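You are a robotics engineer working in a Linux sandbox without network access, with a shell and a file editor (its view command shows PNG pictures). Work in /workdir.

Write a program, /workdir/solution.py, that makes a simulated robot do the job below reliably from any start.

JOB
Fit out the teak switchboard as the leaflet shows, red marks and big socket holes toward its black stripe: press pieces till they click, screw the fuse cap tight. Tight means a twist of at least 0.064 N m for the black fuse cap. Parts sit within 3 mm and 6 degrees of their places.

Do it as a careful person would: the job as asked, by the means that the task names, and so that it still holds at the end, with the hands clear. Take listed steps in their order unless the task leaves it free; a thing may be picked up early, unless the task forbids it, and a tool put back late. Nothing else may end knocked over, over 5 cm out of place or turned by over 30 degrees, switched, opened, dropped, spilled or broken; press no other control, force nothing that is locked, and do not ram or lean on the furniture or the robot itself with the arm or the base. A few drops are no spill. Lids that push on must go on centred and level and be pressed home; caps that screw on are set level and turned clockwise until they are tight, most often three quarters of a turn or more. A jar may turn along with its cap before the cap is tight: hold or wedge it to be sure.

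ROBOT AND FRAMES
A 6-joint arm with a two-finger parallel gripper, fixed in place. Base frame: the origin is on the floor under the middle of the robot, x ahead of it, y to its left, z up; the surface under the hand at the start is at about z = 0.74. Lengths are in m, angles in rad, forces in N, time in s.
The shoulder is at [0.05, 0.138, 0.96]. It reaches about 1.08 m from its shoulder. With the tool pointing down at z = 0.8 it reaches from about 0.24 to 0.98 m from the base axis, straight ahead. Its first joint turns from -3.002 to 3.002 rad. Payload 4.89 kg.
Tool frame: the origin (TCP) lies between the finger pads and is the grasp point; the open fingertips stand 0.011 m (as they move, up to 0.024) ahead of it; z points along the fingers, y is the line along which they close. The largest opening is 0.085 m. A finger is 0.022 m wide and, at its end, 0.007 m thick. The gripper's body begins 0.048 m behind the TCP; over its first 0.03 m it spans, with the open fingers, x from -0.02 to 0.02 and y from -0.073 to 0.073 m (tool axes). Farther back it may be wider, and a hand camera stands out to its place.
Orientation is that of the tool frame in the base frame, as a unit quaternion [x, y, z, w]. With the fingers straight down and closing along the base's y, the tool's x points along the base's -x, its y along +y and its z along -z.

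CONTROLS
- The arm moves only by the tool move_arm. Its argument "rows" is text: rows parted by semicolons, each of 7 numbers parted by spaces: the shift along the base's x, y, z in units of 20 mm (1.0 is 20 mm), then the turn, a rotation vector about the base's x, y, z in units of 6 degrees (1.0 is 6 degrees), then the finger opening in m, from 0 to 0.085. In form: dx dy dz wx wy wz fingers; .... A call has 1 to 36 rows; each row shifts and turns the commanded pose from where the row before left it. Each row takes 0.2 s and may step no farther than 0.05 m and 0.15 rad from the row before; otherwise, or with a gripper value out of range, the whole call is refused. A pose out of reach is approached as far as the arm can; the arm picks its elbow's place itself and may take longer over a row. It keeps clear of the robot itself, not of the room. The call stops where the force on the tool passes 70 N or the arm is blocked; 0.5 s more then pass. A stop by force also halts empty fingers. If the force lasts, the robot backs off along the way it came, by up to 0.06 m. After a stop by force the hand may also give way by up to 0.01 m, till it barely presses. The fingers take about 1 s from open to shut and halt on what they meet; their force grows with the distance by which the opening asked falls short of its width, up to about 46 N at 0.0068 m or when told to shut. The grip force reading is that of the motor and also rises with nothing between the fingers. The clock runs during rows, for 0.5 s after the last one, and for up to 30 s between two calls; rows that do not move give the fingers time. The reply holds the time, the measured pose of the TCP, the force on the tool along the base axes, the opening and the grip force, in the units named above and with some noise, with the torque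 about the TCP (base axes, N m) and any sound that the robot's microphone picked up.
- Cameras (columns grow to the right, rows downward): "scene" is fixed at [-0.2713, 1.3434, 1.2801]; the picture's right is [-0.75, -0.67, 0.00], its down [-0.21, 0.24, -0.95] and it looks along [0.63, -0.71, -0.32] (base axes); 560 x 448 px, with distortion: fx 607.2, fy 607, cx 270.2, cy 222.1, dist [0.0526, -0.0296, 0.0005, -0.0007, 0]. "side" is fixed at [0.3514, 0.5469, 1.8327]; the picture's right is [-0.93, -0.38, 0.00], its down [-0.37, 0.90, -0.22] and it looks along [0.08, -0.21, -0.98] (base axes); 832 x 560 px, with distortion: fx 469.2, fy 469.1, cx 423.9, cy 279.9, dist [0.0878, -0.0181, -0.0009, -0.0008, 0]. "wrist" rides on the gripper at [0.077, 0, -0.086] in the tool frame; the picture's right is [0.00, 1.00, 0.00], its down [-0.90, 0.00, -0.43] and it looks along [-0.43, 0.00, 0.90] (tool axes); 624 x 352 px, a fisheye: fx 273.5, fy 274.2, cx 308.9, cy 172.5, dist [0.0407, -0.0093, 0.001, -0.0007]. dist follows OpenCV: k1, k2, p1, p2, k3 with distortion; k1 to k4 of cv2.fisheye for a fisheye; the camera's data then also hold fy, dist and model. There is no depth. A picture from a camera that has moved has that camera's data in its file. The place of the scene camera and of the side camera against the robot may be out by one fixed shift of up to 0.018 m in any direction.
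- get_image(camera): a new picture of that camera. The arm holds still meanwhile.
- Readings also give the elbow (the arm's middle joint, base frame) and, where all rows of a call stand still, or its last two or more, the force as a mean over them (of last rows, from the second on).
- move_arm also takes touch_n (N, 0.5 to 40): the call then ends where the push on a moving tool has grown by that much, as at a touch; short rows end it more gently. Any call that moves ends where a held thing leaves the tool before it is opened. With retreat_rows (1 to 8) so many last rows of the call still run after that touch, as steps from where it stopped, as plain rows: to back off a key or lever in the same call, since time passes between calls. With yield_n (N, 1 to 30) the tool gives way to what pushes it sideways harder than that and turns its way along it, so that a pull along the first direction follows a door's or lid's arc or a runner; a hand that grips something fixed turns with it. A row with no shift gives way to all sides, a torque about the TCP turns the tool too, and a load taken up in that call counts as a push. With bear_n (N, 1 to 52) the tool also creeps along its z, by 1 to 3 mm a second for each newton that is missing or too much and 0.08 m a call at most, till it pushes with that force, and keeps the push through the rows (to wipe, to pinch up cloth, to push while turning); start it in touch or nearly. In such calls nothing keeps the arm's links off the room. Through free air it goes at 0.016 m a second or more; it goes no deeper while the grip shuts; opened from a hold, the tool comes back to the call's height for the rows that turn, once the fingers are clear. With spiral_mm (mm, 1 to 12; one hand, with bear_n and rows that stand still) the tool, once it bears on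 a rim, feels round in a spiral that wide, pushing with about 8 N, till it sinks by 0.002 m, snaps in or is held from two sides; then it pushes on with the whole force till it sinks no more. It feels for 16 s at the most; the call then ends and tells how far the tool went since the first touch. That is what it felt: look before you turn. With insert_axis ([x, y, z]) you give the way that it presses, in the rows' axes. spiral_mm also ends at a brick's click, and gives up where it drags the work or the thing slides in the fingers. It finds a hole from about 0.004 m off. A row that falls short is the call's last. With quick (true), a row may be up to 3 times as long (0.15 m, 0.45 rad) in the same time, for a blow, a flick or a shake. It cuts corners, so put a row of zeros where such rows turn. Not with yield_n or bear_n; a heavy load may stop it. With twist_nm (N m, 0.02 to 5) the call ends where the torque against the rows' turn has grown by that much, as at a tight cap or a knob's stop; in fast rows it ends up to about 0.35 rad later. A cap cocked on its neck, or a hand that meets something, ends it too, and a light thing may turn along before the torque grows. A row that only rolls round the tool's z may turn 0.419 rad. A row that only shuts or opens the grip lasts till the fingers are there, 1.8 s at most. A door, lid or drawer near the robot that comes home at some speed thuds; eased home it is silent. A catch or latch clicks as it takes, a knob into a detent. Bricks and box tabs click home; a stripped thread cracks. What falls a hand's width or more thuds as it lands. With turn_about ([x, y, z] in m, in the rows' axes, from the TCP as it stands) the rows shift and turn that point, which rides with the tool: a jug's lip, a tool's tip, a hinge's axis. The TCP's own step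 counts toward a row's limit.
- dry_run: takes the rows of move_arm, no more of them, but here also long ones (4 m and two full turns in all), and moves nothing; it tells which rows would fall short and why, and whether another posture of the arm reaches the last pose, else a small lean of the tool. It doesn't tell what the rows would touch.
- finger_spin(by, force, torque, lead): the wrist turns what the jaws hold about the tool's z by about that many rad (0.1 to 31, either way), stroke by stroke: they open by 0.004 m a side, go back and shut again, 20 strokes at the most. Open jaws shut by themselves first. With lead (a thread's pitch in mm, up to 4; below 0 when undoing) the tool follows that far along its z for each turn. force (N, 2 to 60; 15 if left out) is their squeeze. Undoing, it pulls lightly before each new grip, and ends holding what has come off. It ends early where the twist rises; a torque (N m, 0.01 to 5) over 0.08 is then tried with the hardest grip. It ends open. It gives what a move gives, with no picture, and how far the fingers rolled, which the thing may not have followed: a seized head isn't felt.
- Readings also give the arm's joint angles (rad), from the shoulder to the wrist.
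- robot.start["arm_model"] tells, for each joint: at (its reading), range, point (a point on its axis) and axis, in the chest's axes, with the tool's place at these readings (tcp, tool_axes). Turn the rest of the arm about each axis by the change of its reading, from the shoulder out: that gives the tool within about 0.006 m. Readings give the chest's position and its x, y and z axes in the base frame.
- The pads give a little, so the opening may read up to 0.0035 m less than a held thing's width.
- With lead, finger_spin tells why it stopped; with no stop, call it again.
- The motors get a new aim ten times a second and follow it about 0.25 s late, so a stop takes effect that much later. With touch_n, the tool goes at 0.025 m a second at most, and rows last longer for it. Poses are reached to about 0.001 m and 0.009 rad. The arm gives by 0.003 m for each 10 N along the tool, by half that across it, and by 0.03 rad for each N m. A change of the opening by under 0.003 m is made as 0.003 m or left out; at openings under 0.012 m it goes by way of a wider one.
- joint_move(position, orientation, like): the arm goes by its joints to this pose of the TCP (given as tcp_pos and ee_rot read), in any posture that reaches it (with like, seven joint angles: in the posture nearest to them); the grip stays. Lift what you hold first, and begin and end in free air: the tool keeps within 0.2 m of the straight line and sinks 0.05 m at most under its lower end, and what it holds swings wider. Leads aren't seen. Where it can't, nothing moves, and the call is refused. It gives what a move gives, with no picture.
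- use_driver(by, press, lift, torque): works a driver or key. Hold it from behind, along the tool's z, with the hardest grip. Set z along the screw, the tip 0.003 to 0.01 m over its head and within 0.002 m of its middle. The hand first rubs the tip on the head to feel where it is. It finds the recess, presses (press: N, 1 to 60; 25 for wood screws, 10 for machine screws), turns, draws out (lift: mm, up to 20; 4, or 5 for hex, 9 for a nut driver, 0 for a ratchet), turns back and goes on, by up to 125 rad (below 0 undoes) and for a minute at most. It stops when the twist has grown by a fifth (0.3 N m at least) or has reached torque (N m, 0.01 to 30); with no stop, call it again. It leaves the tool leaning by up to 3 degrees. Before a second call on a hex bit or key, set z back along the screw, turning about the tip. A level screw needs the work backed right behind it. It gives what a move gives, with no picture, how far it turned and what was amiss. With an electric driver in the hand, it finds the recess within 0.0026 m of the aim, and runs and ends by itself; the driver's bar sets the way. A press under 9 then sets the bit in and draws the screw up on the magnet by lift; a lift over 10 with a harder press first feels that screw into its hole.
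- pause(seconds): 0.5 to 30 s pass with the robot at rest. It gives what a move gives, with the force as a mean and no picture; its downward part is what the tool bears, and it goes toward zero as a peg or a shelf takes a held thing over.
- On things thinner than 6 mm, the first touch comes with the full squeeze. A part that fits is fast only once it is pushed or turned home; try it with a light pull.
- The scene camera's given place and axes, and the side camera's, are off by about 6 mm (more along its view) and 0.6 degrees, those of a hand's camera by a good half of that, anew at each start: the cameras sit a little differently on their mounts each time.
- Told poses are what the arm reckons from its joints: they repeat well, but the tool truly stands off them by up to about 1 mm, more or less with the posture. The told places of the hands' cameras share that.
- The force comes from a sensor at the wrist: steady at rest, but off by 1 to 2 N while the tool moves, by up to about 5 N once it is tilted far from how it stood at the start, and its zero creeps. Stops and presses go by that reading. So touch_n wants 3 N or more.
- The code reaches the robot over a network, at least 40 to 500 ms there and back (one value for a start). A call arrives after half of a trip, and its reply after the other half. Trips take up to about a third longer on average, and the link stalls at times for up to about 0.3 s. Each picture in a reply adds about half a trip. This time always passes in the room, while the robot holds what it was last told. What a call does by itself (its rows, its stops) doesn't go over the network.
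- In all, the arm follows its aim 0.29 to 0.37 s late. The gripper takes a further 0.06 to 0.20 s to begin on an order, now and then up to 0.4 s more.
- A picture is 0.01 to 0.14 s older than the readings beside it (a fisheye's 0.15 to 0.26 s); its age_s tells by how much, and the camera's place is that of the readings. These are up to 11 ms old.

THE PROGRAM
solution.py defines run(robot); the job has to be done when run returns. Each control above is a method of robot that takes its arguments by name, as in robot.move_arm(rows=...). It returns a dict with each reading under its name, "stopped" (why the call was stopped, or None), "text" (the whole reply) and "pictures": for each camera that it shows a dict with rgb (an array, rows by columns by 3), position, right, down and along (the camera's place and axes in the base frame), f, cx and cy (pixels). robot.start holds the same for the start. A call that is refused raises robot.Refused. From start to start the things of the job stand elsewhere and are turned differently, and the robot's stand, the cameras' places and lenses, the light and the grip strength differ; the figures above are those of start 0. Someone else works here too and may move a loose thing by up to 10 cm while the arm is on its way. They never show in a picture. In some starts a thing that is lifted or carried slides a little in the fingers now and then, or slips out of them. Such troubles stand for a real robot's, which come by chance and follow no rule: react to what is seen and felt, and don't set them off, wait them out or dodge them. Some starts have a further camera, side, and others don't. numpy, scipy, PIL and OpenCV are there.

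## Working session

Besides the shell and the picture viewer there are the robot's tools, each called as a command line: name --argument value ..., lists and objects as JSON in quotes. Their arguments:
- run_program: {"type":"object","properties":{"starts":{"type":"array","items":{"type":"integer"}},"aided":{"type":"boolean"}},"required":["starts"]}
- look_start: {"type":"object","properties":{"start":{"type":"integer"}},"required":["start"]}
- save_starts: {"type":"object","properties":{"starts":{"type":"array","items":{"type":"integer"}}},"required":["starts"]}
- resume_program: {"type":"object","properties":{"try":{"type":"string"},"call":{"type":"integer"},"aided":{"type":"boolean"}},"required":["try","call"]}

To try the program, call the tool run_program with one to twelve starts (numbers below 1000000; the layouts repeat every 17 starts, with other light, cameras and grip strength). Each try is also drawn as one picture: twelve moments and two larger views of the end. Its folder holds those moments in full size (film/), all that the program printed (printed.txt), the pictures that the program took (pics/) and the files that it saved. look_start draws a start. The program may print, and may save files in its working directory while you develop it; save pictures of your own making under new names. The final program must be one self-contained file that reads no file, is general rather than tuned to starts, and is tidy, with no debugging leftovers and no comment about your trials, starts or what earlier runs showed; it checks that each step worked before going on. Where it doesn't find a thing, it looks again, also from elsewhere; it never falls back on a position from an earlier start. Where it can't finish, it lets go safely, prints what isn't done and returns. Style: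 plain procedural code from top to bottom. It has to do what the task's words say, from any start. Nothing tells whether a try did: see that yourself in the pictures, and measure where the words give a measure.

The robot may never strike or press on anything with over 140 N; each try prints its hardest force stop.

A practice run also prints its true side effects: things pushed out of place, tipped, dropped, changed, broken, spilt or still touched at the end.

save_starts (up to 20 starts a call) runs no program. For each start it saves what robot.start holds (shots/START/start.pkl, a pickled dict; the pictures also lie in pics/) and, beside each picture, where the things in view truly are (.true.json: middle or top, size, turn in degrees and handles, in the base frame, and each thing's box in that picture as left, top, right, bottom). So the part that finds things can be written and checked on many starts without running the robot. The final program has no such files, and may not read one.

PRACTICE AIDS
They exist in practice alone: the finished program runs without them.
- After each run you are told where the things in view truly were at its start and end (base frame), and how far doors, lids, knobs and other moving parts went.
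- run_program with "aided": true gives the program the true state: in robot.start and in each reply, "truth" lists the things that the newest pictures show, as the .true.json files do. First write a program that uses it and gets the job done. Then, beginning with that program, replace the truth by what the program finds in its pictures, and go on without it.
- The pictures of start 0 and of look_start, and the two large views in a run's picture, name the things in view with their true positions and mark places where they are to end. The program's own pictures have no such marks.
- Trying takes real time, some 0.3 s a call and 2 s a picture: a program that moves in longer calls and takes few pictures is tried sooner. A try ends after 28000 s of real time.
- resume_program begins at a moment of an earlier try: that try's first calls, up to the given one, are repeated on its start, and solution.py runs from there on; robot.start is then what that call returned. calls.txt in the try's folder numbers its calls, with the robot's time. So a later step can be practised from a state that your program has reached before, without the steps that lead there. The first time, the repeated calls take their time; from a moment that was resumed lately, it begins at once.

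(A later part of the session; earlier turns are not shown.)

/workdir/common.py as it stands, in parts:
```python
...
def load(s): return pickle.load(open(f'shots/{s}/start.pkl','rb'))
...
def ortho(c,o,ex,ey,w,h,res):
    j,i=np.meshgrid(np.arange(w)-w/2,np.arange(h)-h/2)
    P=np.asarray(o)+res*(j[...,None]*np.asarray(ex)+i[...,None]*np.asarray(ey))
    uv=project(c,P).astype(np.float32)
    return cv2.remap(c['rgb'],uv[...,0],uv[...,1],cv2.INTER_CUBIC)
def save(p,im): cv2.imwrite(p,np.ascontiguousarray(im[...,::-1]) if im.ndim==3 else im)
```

View /workdir/tmp/o0.png

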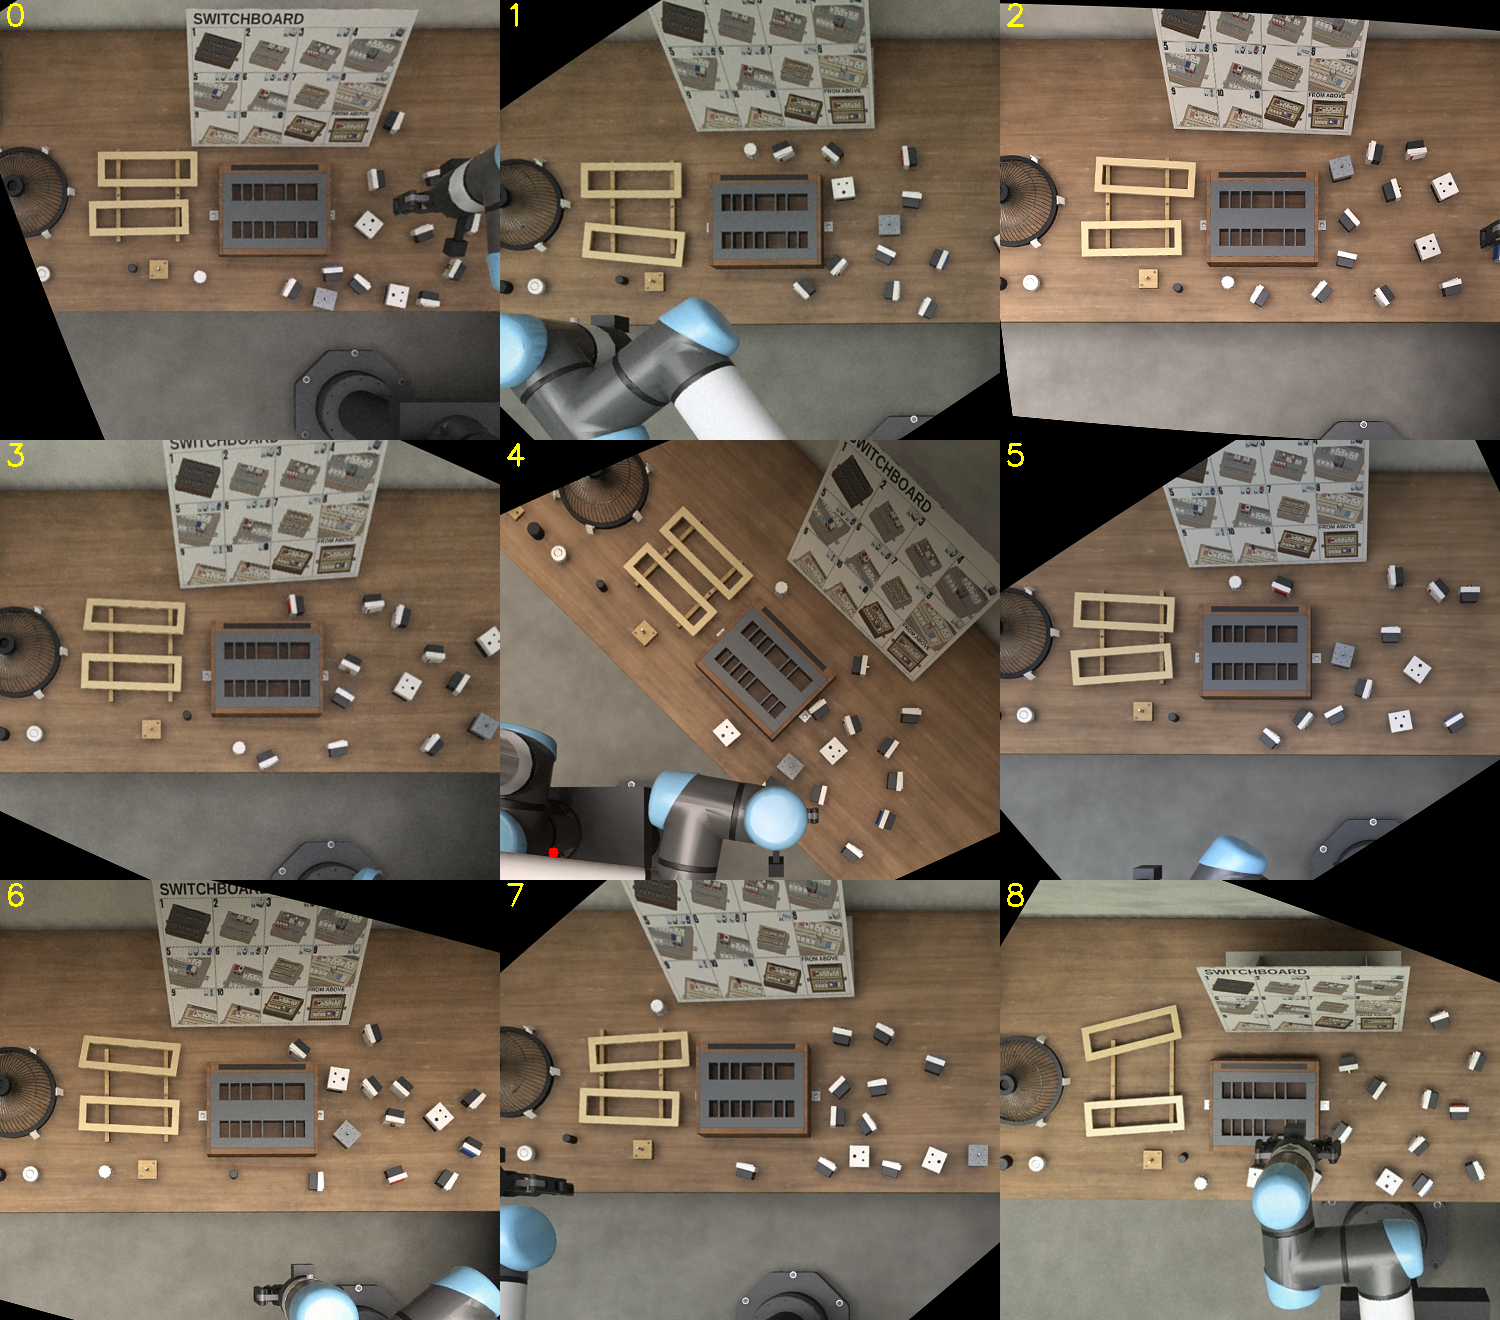

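View /workdir/tmp/o1.png

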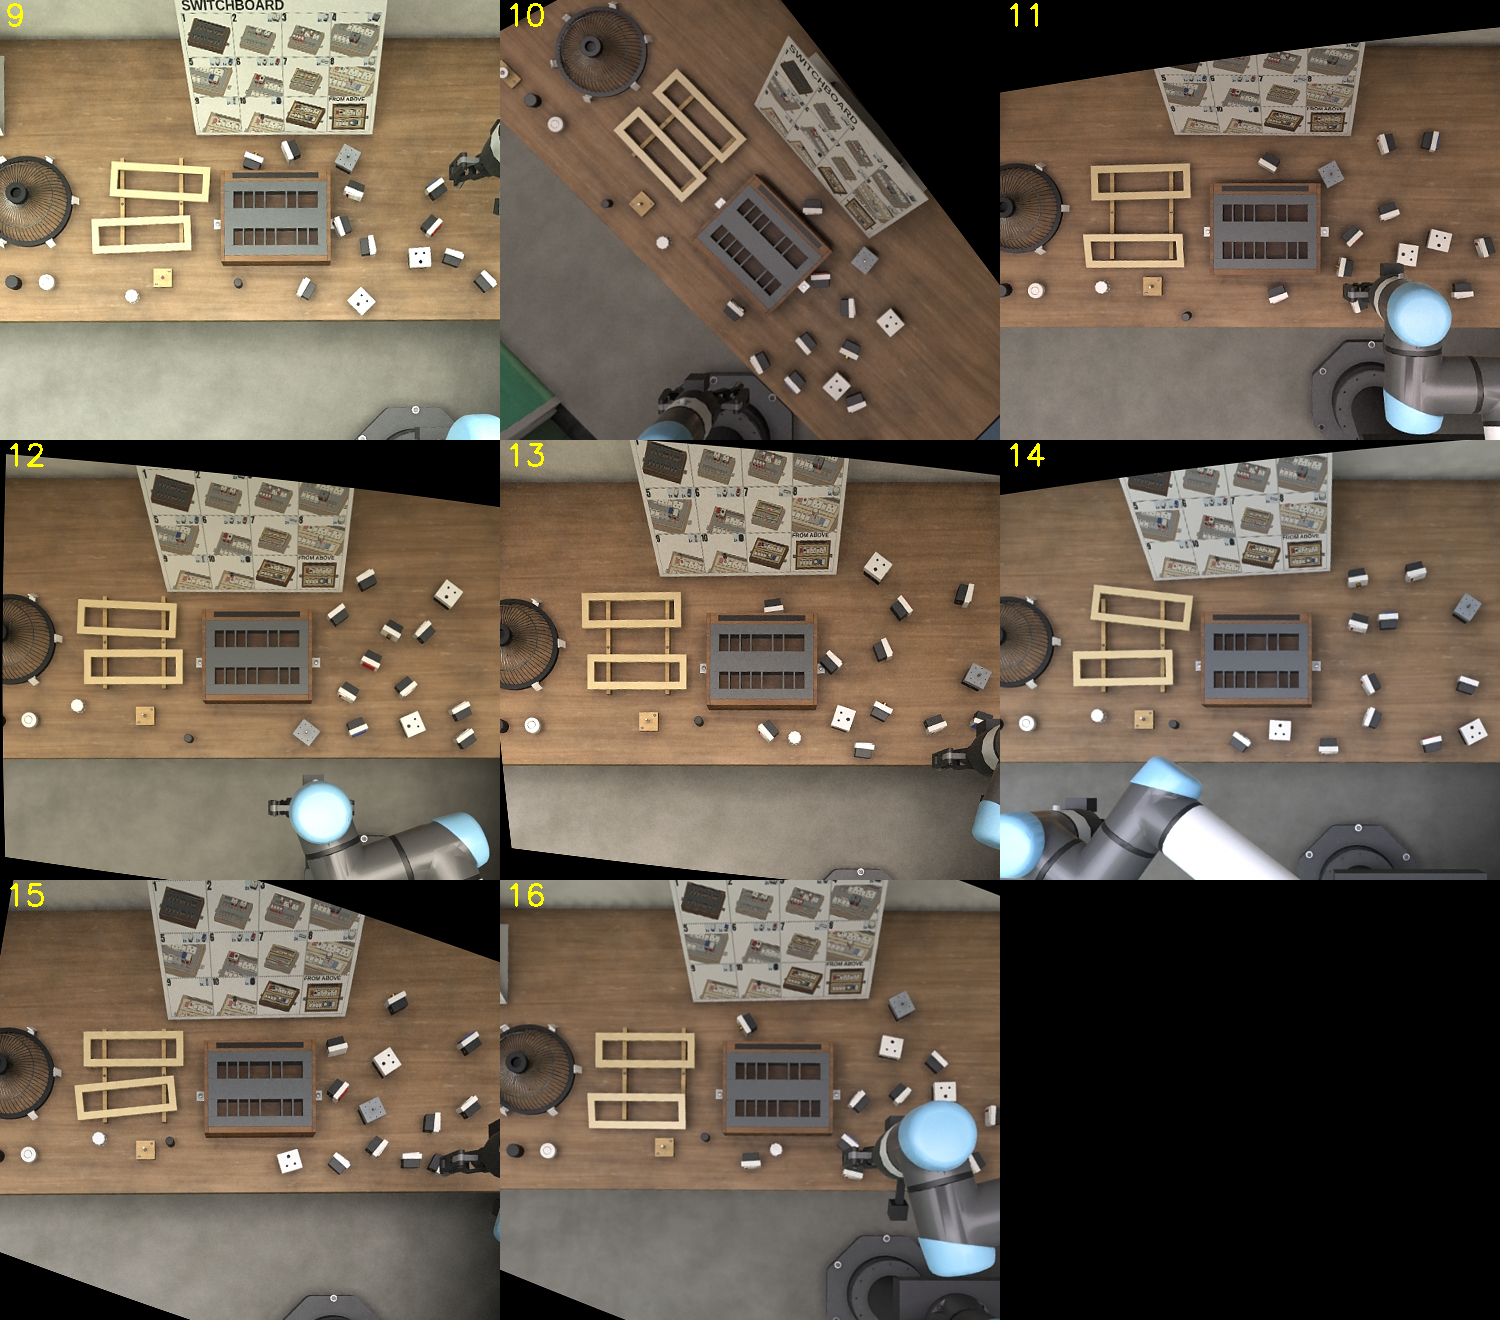

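```bash
cd /workdir; cat >> common.py <<'EOF'
def rays(c,uv):
    uv=np.asarray(uv,float); sh=uv.shape[:-1]
    K=np.array([[c['f'],0,c['cx']],[0,c['fy'],c['cy']],[0,0,1.]])
    if c['model']=='fisheye':
        u=(uv[...,0]-c['cx'])/c['f'];v=(uv[...,1]-c['cy'])/c['fy'];td=np.hypot(u,v)+1e-12;t=td.copy();k=c['dist']
        for _ in range(8):
            t2=t*t;t=td/(1+t2*(k[0]+t2*(k[1]+t2*(k[2]+t2*k[3]))))
        d=np.stack([u/td*np.sin(t),v/td*np.sin(t),np.cos(t)],-1)
    else:
        p=cv2.undistortPoints(uv.reshape(-1,1,2),K,np.asarray(c['dist'],float)).reshape(*sh,2)
        d=np.concatenate([p,np.ones(sh+(1,))],-1); d/=np.linalg.norm(d,axis=-1,keepdims=True)
    return d@np.array([c['right'],c['down'],c['along']])
def onplane(c,uv,z):
    d=rays(c,uv);o=np.asarray(c['position']);return o+d*((z-o[2])/d[...,2:3])
def tri(obs):
    A=np.zeros((3,3));b=np.zeros(3)
    for c,uv in obs:
        d=rays(c,uv);M=np.eye(3)-np.outer(d,d);A+=M;b+=M@np.asarray(c['position'])
    return np.linalg.solve(A,b)
EOF
python3 -c "
from common import *
p=load(0)['pictures']
print(tri([(p['side'],(230,91)),(p['scene'],(230,126))]))
print(tri([(p['side'],(117.3,287.7)),(p['scene'],(99,148))]))
print(onplane(p['side'],[(329.3,177.3),(251.7,335.3)],.74))
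print(tri([(p['side'],(100+912/3,80+505/3)),(p['wrist'],(983/2.4,222/2.4))]))
print(tri([(p['side'],(100+790/3,80+793/3)),(p['wrist'],(1315/2.4,258/2.4))]))
print(tri([(p['side'],(100+708/3,80+427/3)),(p['wrist'],(945/2.4,516/2.4))]))
"
```

```text
[0.9183892  0.16839416 1.00035775]
[0.91533545 0.5889316  1.00298223]
[[0.76203146 0.16284909 0.74      ]
 [0.76205141 0.58695192 0.74      ]]
[0.51097916 0.27931378 0.80593829]
[0.51166077 0.5125307  0.79011769]
[0.67620713 0.28150538 0.80209059]
```

```bash
cd /workdir; ls; cat > lib0.py <<'EOF'
import numpy as np, cv2, pickle
from scipy.spatial.transform import Rotation as Rot
S={}
def note(r):
    S['r']=r; S['p']=np.array(r['tcp_pos']); S['R']=Rot.from_quat(r['ee_rot']).as_matrix(); return r
def init(robot):
    S['robot']=robot; note(robot.start); S['g']=0.085; S['pics']={}
def down(yaw=0.):
    return Rot.from_euler('z',yaw).as_matrix()@np.diag([-1.,1,-1])
def rows_to(p0,R0,p,R,g,step=.04,turn=.14):
    d=p-p0; w=Rot.from_matrix(R@R0.T).as_rotvec()
    n=int(max(1,np.ceil(np.linalg.norm(d)/step),np.ceil(np.linalg.norm(w)/turn)))
    return [list(d/n/.02)+list(w/n/np.radians(6))+[g]]*n
def send(rows,**kw):
    for i in range(0,len(rows),36):
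        r=note(S['robot'].move_arm(rows=';'.join(' '.join('%.5f'%v for v in row) for row in rows[i:i+36]),**kw))
        if r['stopped']: print('STOP',r['stopped']); break
    return r
def go(p,R=None,g=None,step=.04,turn=.14,**kw):
    if g is not None: S['g']=g
    R=S['R'] if R is None else R
    p=np.array(p,float)
    r=send(rows_to(S['p'],S['R'],p,R,S['g'],step,turn),**kw)
    print('go t=%.1f err mm'%r['time_s'],np.round((S['p']-p)*1e3,1),'deg',np.round(np.degrees(Rot.from_matrix(S['R']@R.T).as_rotvec()),2),'F',r['ft_force'],'w',r['width'],list(r['pictures']))
    return r
def snap(name,cam='wrist'):
    r=S['robot'].get_image(camera=cam); c=dict(r['pictures'][cam]); c['tcp']=S['p'];c['R']=S['R'];c['width']=S['r']['width']
    S['pics'][name]=c; pickle.dump(S['pics'],open('shots.pkl','wb')); return r
CAM=np.array([.077,0,-.086])
def cam_pose(target,dist,yaw,pitch):
    """camera looks at target, pitch = angle of view from straight down, toward yaw"""
    R=Rot.from_euler('z',yaw).as_matrix()@Rot.from_euler('y',-(pitch-np.radians(25.5))).as_matrix()@np.diag([-1.,1,-1])
    a=R@np.array([-.4305,0,.9026])
    return np.array(target)-a*dist-R@CAM,R
EOF
cat lib0.py > solution.py; cat >> solution.py <<'EOF'
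def run(robot):
    init(robot)
    n=np.array([-.26,0,.155]);n/=np.linalg.norm(n)
    for i,f in enumerate([.75,.46,.17]):
        for j,y in enumerate([.225,.325,.425,.525][::(1 if i%2==0 else -1)]):
            t=np.array([.762+.155*f,y,.74+.26*f])
            c=t+n*.14+np.array([0,0,.015 if i==2 else 0])
            p,R=cam_pose(c,0,0,np.radians(66 if i<2 else 58))
            r=go(p,R)
            r=snap(f'leaf{i}_{y}')
    print(r['text'],list(r))
    go([.6,.4,.95],down())
    for k,(t,d) in enumerate([((.6,.39,.79),.22),((.6,.33,.79),.15),((.6,.45,.79),.15),((.65,.71,.75),.25),((.47,.68,.75),.14),((.46,.58,.75),.14),((.42,.3,.75),.15),((.47,-.01,.75),.14),((.56,.05,.75),.14),((.68,.03,.75),.14)]):
        go(*cam_pose(t,d+.05,0,np.radians(10)))
        go(*cam_pose(t,d,0,np.radians(10))); snap(f'v{k}')
        go(*cam_pose(t,d+.1,0,np.radians(10)))
    print(S['r']['text'])
    print(S['r'].get('truth'))
EOF
```

```text
common.py
pics
shots
start0
tmp
```

run_program --starts '[0]' --aided true

```text
start 0: the program ran to its end; ended at 86 s after 65 calls; force stops 0; side effects: none; picture: runs/002_start0/film.png
truly, at the start (base frame, m): cartridge fuse middle [0.47, 0.68, 0.756], turned -90.0 degrees; socket module middle [0.571, 0.189, 0.756], turned -130.0 degrees; socket module middle [0.405, 0.123, 0.756], turned -12.0 degrees; rocker switch module middle [0.817, 0.125, 0.752], turned 64.0 degrees; rocker switch module middle [0.553, 0.057, 0.752], turned -161.0 degrees; rocker switch module middle [0.422, 0.367, 0.752], turned -120.0 degrees; rocker switch module middle [0.434, 0.207, 0.752], turned 137.0 degrees; rocker switch module middle [0.577, -0.055, 0.752], turned 74.0 degrees; rocker switch module middle [0.397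, 0.044, 0.752], turned -10.0 degrees; fan regulator middle [0.399, 0.292, 0.761], turned 76.0 degrees; blue bell push middle [0.459, 0.27, 0.752], turned -175.0 degrees; blank module middle [0.681, 0.165, 0.752], turned -83.0 degrees; red pilot lamp middle [0.687, 0.027, 0.752], turned -166.0 degrees; fuse holder middle [0.467, -0.017, 0.752], turned -118.0 degrees; beige cover frame middle [0.705, 0.705, 0.757], turned -90.0 degrees; beige cover frame middle [0.591, 0.726, 0.757], turned -89.0 degrees
truly, at the end (base frame, m): cartridge fuse middle [0.47, 0.68, 0.756], turned -90.0 degrees; socket module middle [0.571, 0.189, 0.756], turned -130.0 degrees; socket module middle [0.405, 0.123, 0.756], turned -12.0 degrees; rocker switch module middle [0.817, 0.125, 0.752], turned 64.0 degrees; rocker switch module middle [0.553, 0.057, 0.752], turned -161.0 degrees; rocker switch module middle [0.422, 0.367, 0.752], turned -120.0 degrees; rocker switch module middle [0.434, 0.207, 0.752], turned 137.0 degrees; rocker switch module middle [0.577, -0.055, 0.752], turned 74.0 degrees; rocker switch module middle [0.397, 0.044, 0.752], turned -10.0 degrees; fan regulator middle [0.399, 0.292, 0.761], turned 76.0 degrees; blue bell push middle [0.459, 0.27, 0.752], turned -175.0 degrees; blank module middle [0.681, 0.165, 0.752], turned -83.0 degrees; red pilot lamp middle [0.687, 0.027, 0.752], turned -166.0 degrees; fuse holder middle [0.467, -0.017, 0.752], turned -118.0 degrees; beige cover frame middle [0.705, 0.705, 0.757], turned -90.0 degrees; beige cover frame middle [0.591, 0.726, 0.757], turned -89.0 degrees
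osition: [-0.0001, -0.0001, 0.96]
chest axes: [[1.0, 0.0, 0.0001], [0.0, 1.0, 0.0], [-0.0001, 0.0, 1.0]]
[{'name': 'cartridge fuse', 'centre': [0.47, 0.68, 0.756], 'size': [0.006, 0.006, 0.032], 'yaw': -90.0, 'tilt': 0, 'foot_top_z': [0.74, 0.772]}, {'name': 'socket module', 'centre': [0.571, 0.189, 0.756], 'size': [0.049, 0.045, 0.032], 'yaw': -130.0, 'tilt': 0, 'foot_top_z': [0.74, 0.772]}, {'name': 'socket module', 'centre': [0.405, 0.123, 0.756], 'size': [0.049, 0.045, 0.032], 'yaw': -12.0, 'tilt': 0, 'foot_top_z': [0.74, 0.772]}, {'name': 'rocker switch module', 'centre': [0.817, 0.125, 0.752], 'size': [0.024, 0.045, 0.036], 'yaw': 64.0, 'tilt': 83, 'foot_top_z': [0.738, 0.766]}, {'name': 'rocker switch module', 'centre': [0.553, 0.057, 0.752], 'size': [0.024, 0.045, 0.036], 'yaw': -161.0, 'tilt': 83, 'foot_top_z': [0.738, 0.766]}, {'name': 'rocker switch module', 'centre': [0.422, 0.367, 0.752], 'size': [0.024, 0.045, 0.036], 'yaw': -120.0, 'tilt': 83, 'foot_top_z': [0.738, 0.766]}, {'name': 'rocker switch module', 'centre': [0.434, 0.207, 0.752], 'size': [0.024, 0.045, 0.036], 'yaw': 137.0, 'tilt': 83, 'foot_top_z': [0.738, 0.766]}, {'name': 'rocker switch module', 'centre': [0.577, -0.055, 0.752], 'size': [0.024, 0.045, 0.036], 'yaw': 74.0, 'tilt': 83, 'foot_top_z': [0.738, 0.766]}, {'name': 'rocker switch module', 'centre': [0.397, 0.044, 0.752], 'size': [0.024, 0.045, 0.036], 'yaw': -10.0, 'tilt': 83, 'foot_top_z': [0.738, 0.766]}, {'name': 'fan regulator', 'centre': [0.399, 0.292, 0.761], 'size': [0.049, 0.045, 0.043], 'yaw': 76.0, 'tilt': 0, 'foot_top_z': [0.74, 0.783]}, {'name': 'blue bell push', 'centre': [0.459, 0.27, 0.752], 'size': [0.024, 0.045, 0.036], 'yaw': -175.0, 'tilt': 83, 'foot_top_z': [0.738, 0.766]}, {'name': 'blank module', 'centre': [0.681,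 0.165, 0.752], 'size': [0.024, 0.045, 0.032], 'yaw': -83.0, 'tilt': 83, 'foot_top_z': [0.738, 0.766]}, {'name': 'red pilot lamp', 'centre': [0.687, 0.027, 0.752], 'size': [0.024, 0.045, 0.035], 'yaw': -166.0, 'tilt': 83, 'foot_top_z': [0.738, 0.766]}, {'name': 'fuse holder', 'centre': [0.467, -0.017, 0.752], 'size': [0.024, 0.045, 0.039], 'yaw': -118.0, 'tilt': 83, 'foot_top_z': [0.738, 0.766]}, {'name': 'beige cover frame', 'centre': [0.705, 0.705, 0.757], 'size': [0.234, 0.082, 0.007], 'yaw': -90.0, 'tilt': 0, 'foot_top_z': [0.754, 0.761]}, {'name': 'beige cover frame', 'centre': [0.591, 0.726, 0.757], 'size': [0.234, 0.082, 0.007], 'yaw': -89.0, 'tilt': 0, 'foot_top_z': [0.754, 0.761]}]
```

```bash
cd /workdir; ls runs/002_start0 runs/002_start0/pics | head -30; cut -c1-250 runs/002_start0/printed.txt | head -40; head -5 runs/002_start0/calls.txt | cut -c1-200; python3 -c "
from common import *
P=pickle.load(open('runs/002_start0/shots.pkl','rb'))
up=np.array([.155,0,.26]);up/=np.linalg.norm(up)
rows=[]
for i,f in enumerate([.75,.46,.17]):
  rows.append(np.hstack([ortho(P[f'leaf{i}_{y}'],[.762+.155*f,y,.74+.26*f],[0,-1,0],-up,480,400,.00025) for y in [.525,.425,.325,.225]]))
save('tmp/a.png',np.vstack(rows))
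"
```

```text
runs/002_start0:
calls.txt
film
film.png
pics
printed.txt
shots.pkl
solution.py

runs/002_start0/pics:
000_scene.json
000_scene.png
000_side.json
000_side.png
000_wrist.json
000_wrist.png
002_wrist.json
002_wrist.png
004_wrist.json
004_wrist.png
007_wrist.json
007_wrist.png
009_wrist.json
009_wrist.png
012_wrist.json
012_wrist.png
014_wrist.json
014_wrist.png
017_wrist.json
017_wrist.png
go t=2.7 err mm [-0.1 -0.2 -0.3] deg [-0.04  0.51  0.11] F [-0.6, 0.4, -0.5] w 0.0852 []
go t=4.8 err mm [-0.7  0.2  0.1] deg [ 0.   -0.36  0.  ] F [-1.3, 0.2, -1.0] w 0.0852 []
go t=7.2 err mm [ 0.6 -0.4 -0.4] deg [-0.07 -0.36 -0.15] F [-0.7, -0.1, -0.7] w 0.0852 []
go t=9.4 err mm [-0.8  0.3 -0. ] deg [ 0.   -0.21  0.  ] F [-0.6, 0.3, -0.9] w 0.0852 []
go t=11.5 err mm [ 0.2 -0.4 -0. ] deg [0.11 0.37 0.04] F [-0.2, 0.2, -0.8] w 0.0852 []
go t=14.5 err mm [0.5 0.3 0.4] deg [-0.25  0.    0.03] F [-0.8, 1.2, -0.9] w 0.0852 []
go t=16.6 err mm [-0.9  0.8  0.6] deg [0.32 0.   0.12] F [-0.2, -0.2, -1.2] w 0.0852 []
go t=18.7 err mm [ 0.2  0.1 -0.6] deg [0.11 0.   0.04] F [-0.2, 0.3, -1.0] w 0.0852 []
go t=21.6 err mm [ 0.6 -1.   0.7] deg [-0.11 -0.02 -0.03] F [-0.1, 0.2, -0.8] w 0.0852 []
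go t=23.7 err mm [-0.2  0.9 -0. ] deg [-0.22 -0.02 -0.06] F [-0.6, -0.8, 0.0] w 0.0852 []
go t=25.9 err mm [-0.4  0.   0.3] deg [-0.22 -0.02 -0.06] F [-0.1, -0.9, -0.8] w 0.0852 []
go t=28.1 err mm [ 0.6 -0.6 -1. ] deg [ 0.14  0.45 -0.08] F [-0.8, 0.1, -0.5] w 0.0852 []
taken ['stopped', 'text', 'taken', 'truth', 'pictures']
go t=31.0 err mm [-0.5 -0.3 -0.1] deg [ 0.46 -0.69  0.23] F [0.4, 0.2, -0.4] w 0.0852 []
go t=32.6 err mm [0.1 0.  0.5] deg [-0.34  0.37  0.05] F [0.4, -0.3, -0.5] w 0.0852 []
go t=34.0 err mm [-0.   0.4 -0. ] deg [0.   0.01 0.  ] F [-0.2, -0.6, 1.0] w 0.0852 []
go t=36.1 err mm [ 0.  -0.2  0. ] deg [ 0.  -0.1  0. ] F [0.8, -0.6, -0.4] w 0.0852 []
go t=37.9 err mm [-0.3 -0.6  0.2] deg [0.   0.01 0.  ] F [-0.6, -0.3, 0.1] w 0.0852 []
go t=39.3 err mm [ 0.2  0.  -0.2] deg [0.02 0.01 0.11] F [0.3, -0.1, 0.4] w 0.0852 []
go t=41.4 err mm [-0.1  0.1  0.3] deg [ 0.  -0.1  0. ] F [0.4, -0.1, 0.2] w 0.0852 []
go t=43.2 err mm [ 0.1  0.4 -0.4] deg [-0.18  0.01 -0.44] F [0.5, 0.0, -0.3] w 0.0852 []
go t=44.7 err mm [-0.1 -0.2  0.1] deg [0.02 0.01 0.11] F [-0.1, -0.5, 0.4] w 0.0852 []
go t=46.8 err mm [-0.4  0.1  0.7] deg [ 0.11  0.01 -0.02] F [-0.6, -0.6, 0.0] w 0.0852 []
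go t=48.9 err mm [-14.5 -88.8  -4.3] deg [ 0.02 -0.1   0.11] F [0.7, -0.6, 0.1] w 0.0852 []
go t=50.0 err mm [-23.5 -86.3  42.5] deg [ 0.24 -0.21  0.08] F [0.5, -0.8, 0.7] w 0.0852 []
go t=51.8 err mm [ -6.8 -84.7 -53.8] deg [ 0.34 -0.44 -0.05] F [0.0, -0.9, 0.3] w 0.0852 []
go t=53.8 err mm [ 0.2 -0.6 -0.1] deg [ 0.  -0.1  0. ] F [-0.5, -0.5, 0.3] w 0.0852 []
go t=55.1 err mm [-0.  -0.2  0.1] deg [ 0.11  0.01 -0.02] F [0.0, -1.2, 0.5] w 0.0852 []
go t=57.2 err mm [ 0.1  0.8 -0.1] deg [-0.13  0.13 -0.1 ] F [-0.3, 0.4, 0.1] w 0.0852 []
go t=58.9 err mm [-0.  -0.3 -0.3] deg [ 0.11  0.24 -0.02] F [0.4, -0.3, 0.4] w 0.0852 []
go t=60.2 err mm [-0.5 -0.4 -0.3] deg [ 0.   -0.33  0.  ] F [0.0, -0.6, 0.8] w 0.0852 []
go t=62.3 err mm [0.5 0.4 0.6] deg [ 0.11  0.24 -0.02] F [0.4, -0.2, 0.6] w 0.0852 []
go t=64.9 err mm [-0.4 -0.1 -0.6] deg [ 0.21 -0.1  -0.14] F [0.0, -0.4, 0.3] w 0.0852 []
go t=66.3 err mm [0.2 0.4 0.5] deg [-0.05  0.24  0.47] F [0.2, -0.7, 0.3] w 0.0852 []
go t=68.4 err mm [-0.2  0.2 -0.1] deg [-0.47 -0.21 -0.05] F [-0.1, -0.2, -0.4] w 0.0852 []
go t=71.2 err mm [-0.2 -0.7 -0.2] deg [ 0.2   0.13 -0.26] F [-0.5, 0.0, 0.0] w 0.0852 []
go t=72.6 err mm [0.8 0.6 0.2] deg [-0.08 -0.1   0.24] F [0.5, -0.5, 0.8] w 0.0852 []
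go t=74.7 err mm [-1.1  0.4 -0.1] deg [ 0.21 -0.1  -0.14] F [-0.1, 0.0, 0.0] w 0.0852 []
go t=76.5 err mm [ 0.7  0.1 -0.1] deg [ 0.21  0.24 -0.14] F [0.4, 0.2, -0.1] w 0.0852 []
go t=78.0 err mm [-0.2 -0.6 -0.1] deg [-0.08 -0.33  0.24] F [-0.4, -0.7, 0.8] w 0.0852 []
1 2.7 s move_arm
2 3.0 s get_image
3 4.8 s move_arm
4 5.3 s get_image
5 7.2 s move_arm
```

View /workdir/tmp/a.png

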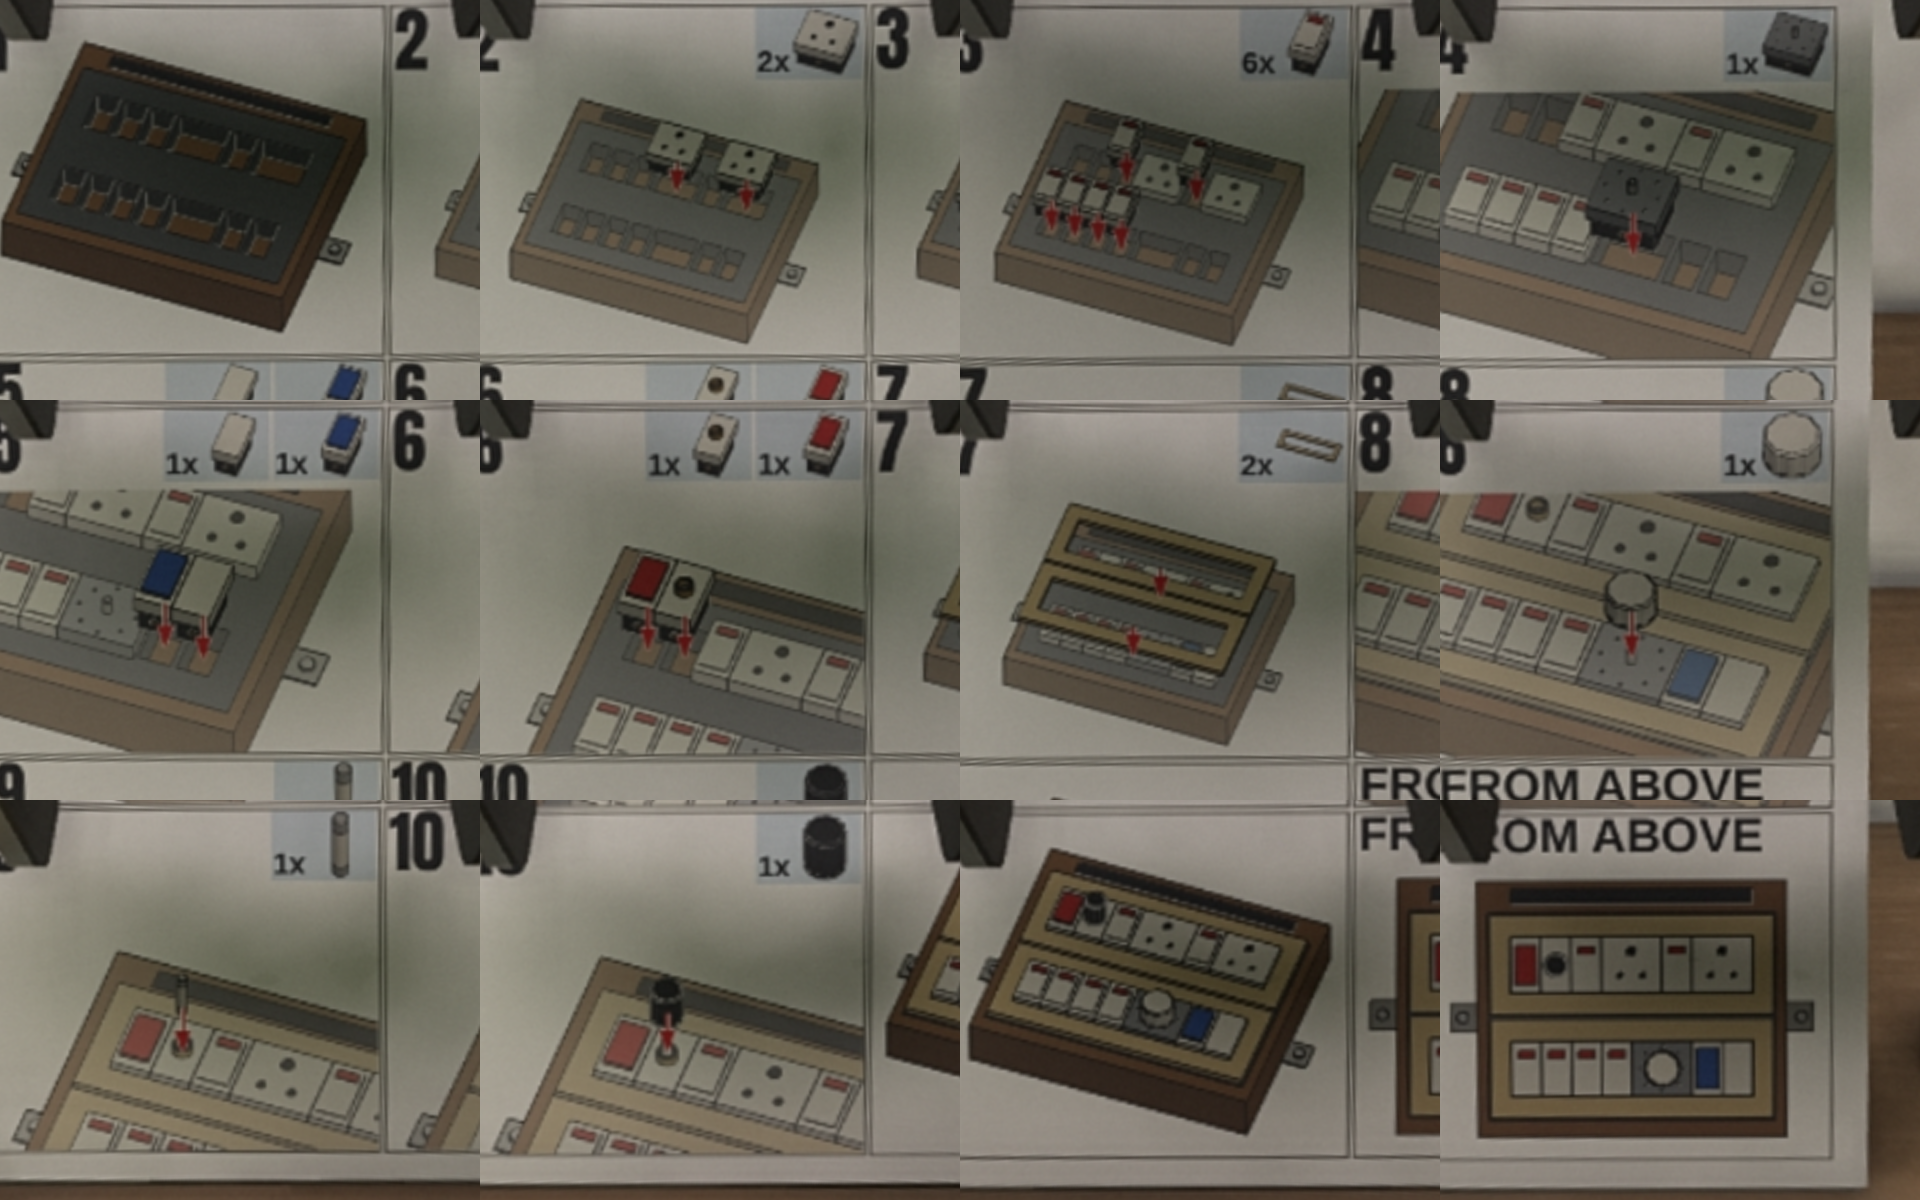

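```bash
cd /workdir; python3 -c "
from common import *
P=pickle.load(open('runs/002_start0/shots.pkl','rb'))
save('tmp/a.png',cv2.resize(np.vstack([np.hstack([P['v0']['rgb'],P['v1']['rgb']]),np.hstack([P['v2']['rgb'],P['v3']['rgb']])]),None,fx=1.4,fy=1.4,interpolation=cv2.INTER_CUBIC))
L=[cv2.resize(P[f'v{k}']['rgb'][70:250,200:420],None,fx=2.7,fy=2.7,interpolation=cv2.INTER_CUBIC) for k in range(4,10)]
save('tmp/b.png',np.vstack([np.hstack(L[:3]),np.hstack(L[3:])]))
"
```

```text
(no output)
```

View /workdir/tmp/a.png

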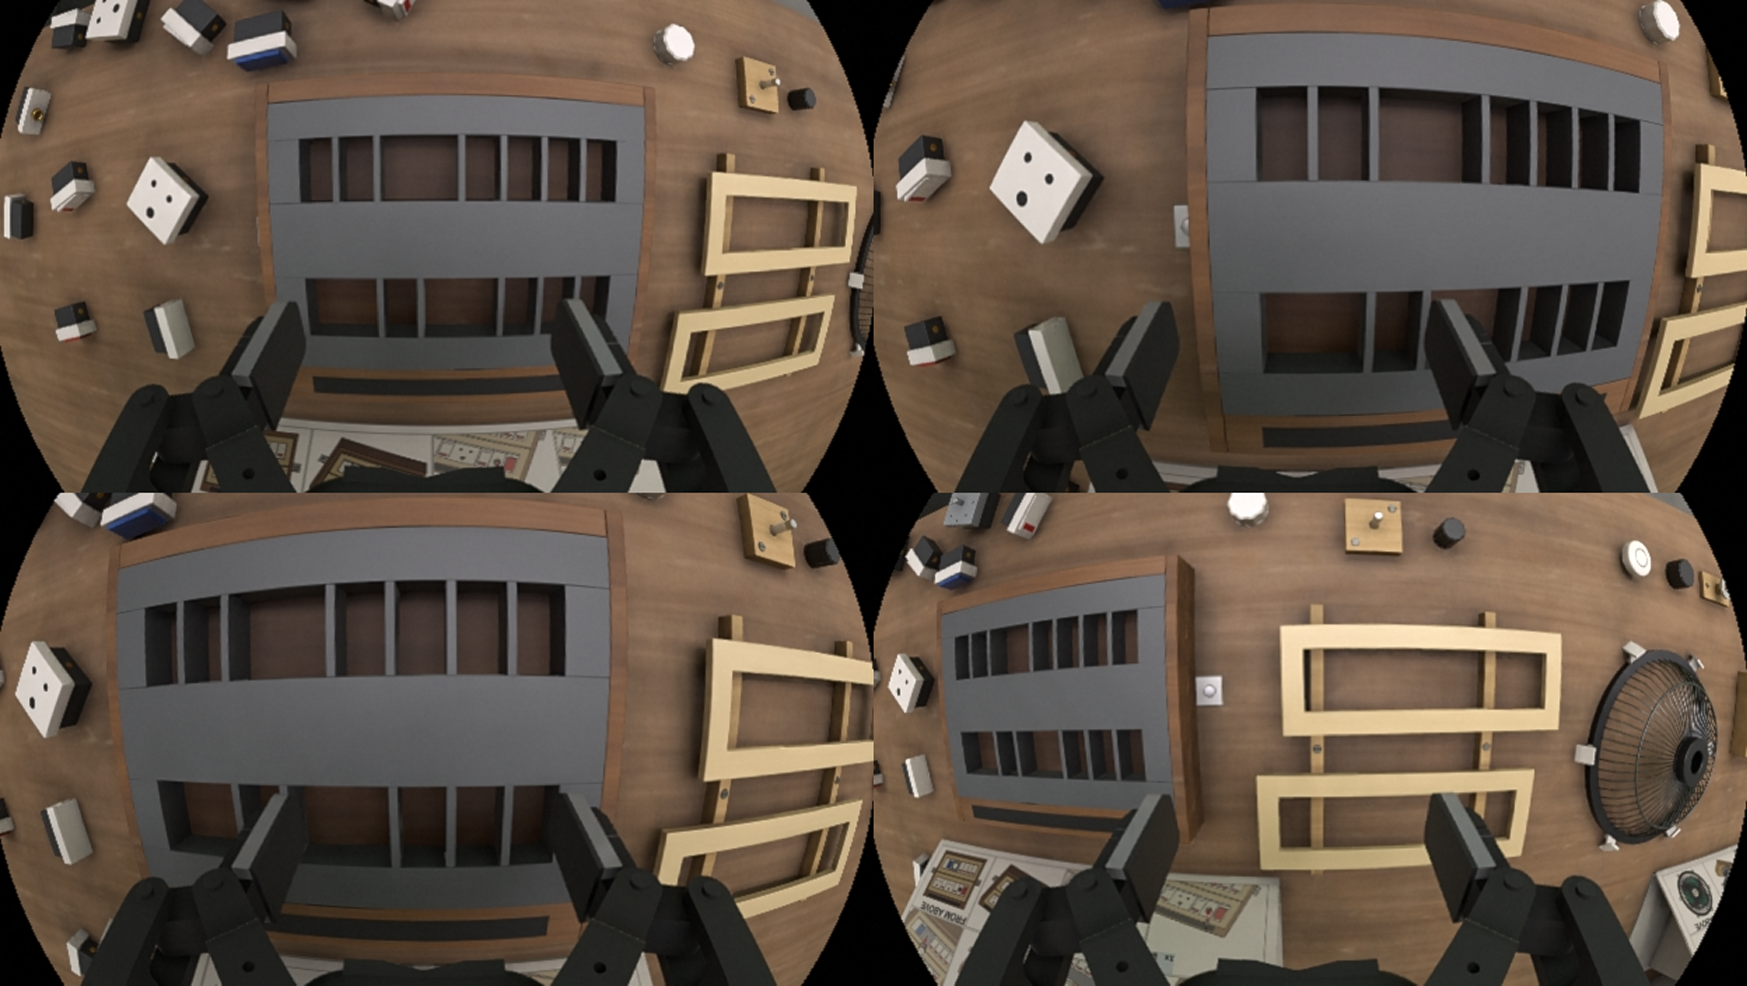

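View /workdir/tmp/b.png

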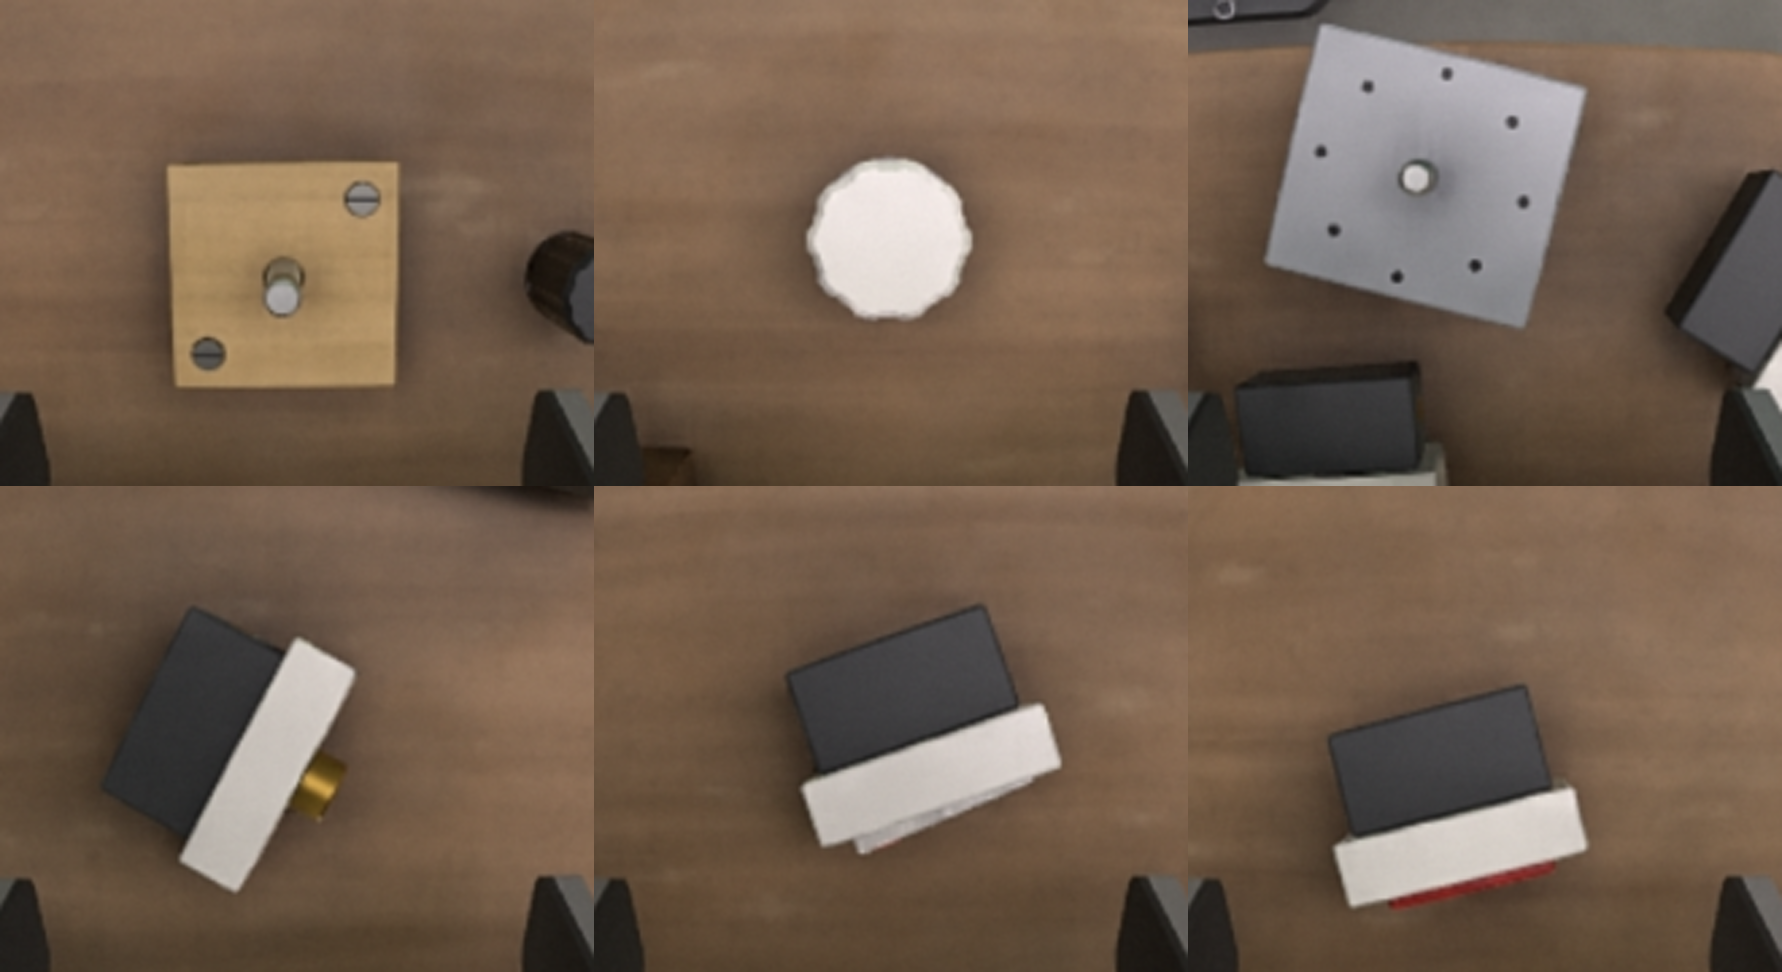

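```bash
cd /workdir; cat lib0.py > solution.py; cat >> solution.py <<'EOF'
def show(tag):
    r=S['r'];print(tag,r['time_s'],r['tcp_pos'],r['ee_rot'],r['ft_force'],r['torque'],r['width'],r['grasp_force'],r['stopped'])
def run(robot):
    init(robot)
    go([.6,.39,.92],down()); show('a'); print(S['r']['text'])
    for i in range(3): send([[0]*6+[.085]]); show('zero')
    for s in (1,-1):
        for i in range(6): send([[s*.01,0,0,0,0,0,.085]]); show('x%+d*0.2mm'%s)
    for s in (1,-1):
        for i in range(4): send([[0,0,0,0,0,s*.2/6,.085]]); show('yaw%+d*0.2'%s)
    c=np.array([.595,.39,.79])
    for k,(yaw,pitch,d,off) in enumerate([(0,25.5,.2,0),(90,25.5,.2,0),(90,25.5,.15,.05),(90,0,.25,0),(170,10,.2,0),(30,0,.3,0),(-90,25.5,.2,0),(-90,25.5,.15,-.05),(-90,50,.17,0),(-90,0,.22,0),(0,45,.2,0)]):
        go(*cam_pose(c+[0,off,0],d,np.radians(yaw),np.radians(pitch))); r=snap(f'b{k}'); print(S['r']['joint angles'])
    print(r['pictures']['wrist']['position'],r['pictures']['wrist']['right'])
    for name,xy,z in [('plate',(.595,.39),.79),('rim',(.503,.39),.79),('table',(.46,.48),.74),('frame',(.56,.645),.761),('block',(.47,.695),.755)]:
        go([*xy,.87],down(),0.); send([[0]*6+[0.]]*3)
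        go([*xy,z+.04]); r=send([[0,0,-.05,0,0,0,0.]]*30,touch_n=3); show(name); 
        if name=='plate':
            print(r['text']); snap('closed')
            for i in range(4): send([[0,0,-.1,0,0,0,0.],[0]*7,[0]*7]); show('push')
            go([*xy,.84],None,.036); send([[0]*6+[.036]]*3); snap('w36')
            send([[0,0,-.05,0,0,0,.036]]*36,touch_n=3); show('touch36')
            for i in range(4): send([[0,0,-.15,0,0,0,.036],[0]*6+[.036],[0]*6+[.036]]); show('push')
            snap('w36p')
        go([*xy,.87])
    go(S['p'],None,.085)
    for name,t,views in [('fuse',(.47,.71,.755),[(0,55),(90,25),(40,5)]),('knob',(.455,.58,.75),[(0,55),(60,10)]),('reg',(.399,.292,.76),[(0,55),(70,45),(0,0)]),('fh',(.467,-.017,.752),[(-118,45),(-30,45),(-30,0)]),('rock',(.553,.057,.752),[(-110,45),(-150,45),(-90,0)]),('sock',(.571,.189,.76),[(90,50),(0,0)])]:
        for j,(yaw,pitch) in enumerate(views):
            p,R=cam_pose(t,.165,np.radians(yaw),np.radians(pitch))
            go(p+[0,0,.07],R); go(p,R); snap(f'{name}{j}'); go(p+[0,0,.07],R)
    go([.4,.4,1.1],down())
    go([.15,.7,1.12],down(np.radians(42)));snap('g0','scene')
    go([.15,.7,1.12],down(np.radians(132)));snap('g1','scene')
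    send([[0]*6+[.05]]*3);snap('g2','scene')
    print(robot.dry_run(rows='20 20 0 0 0 0 0.05'))
    print('.'*2000)
EOF
sed -i "s/^    print('go t=/    if 0: print('go t=/" solution.py
```

```text
(no output)
```

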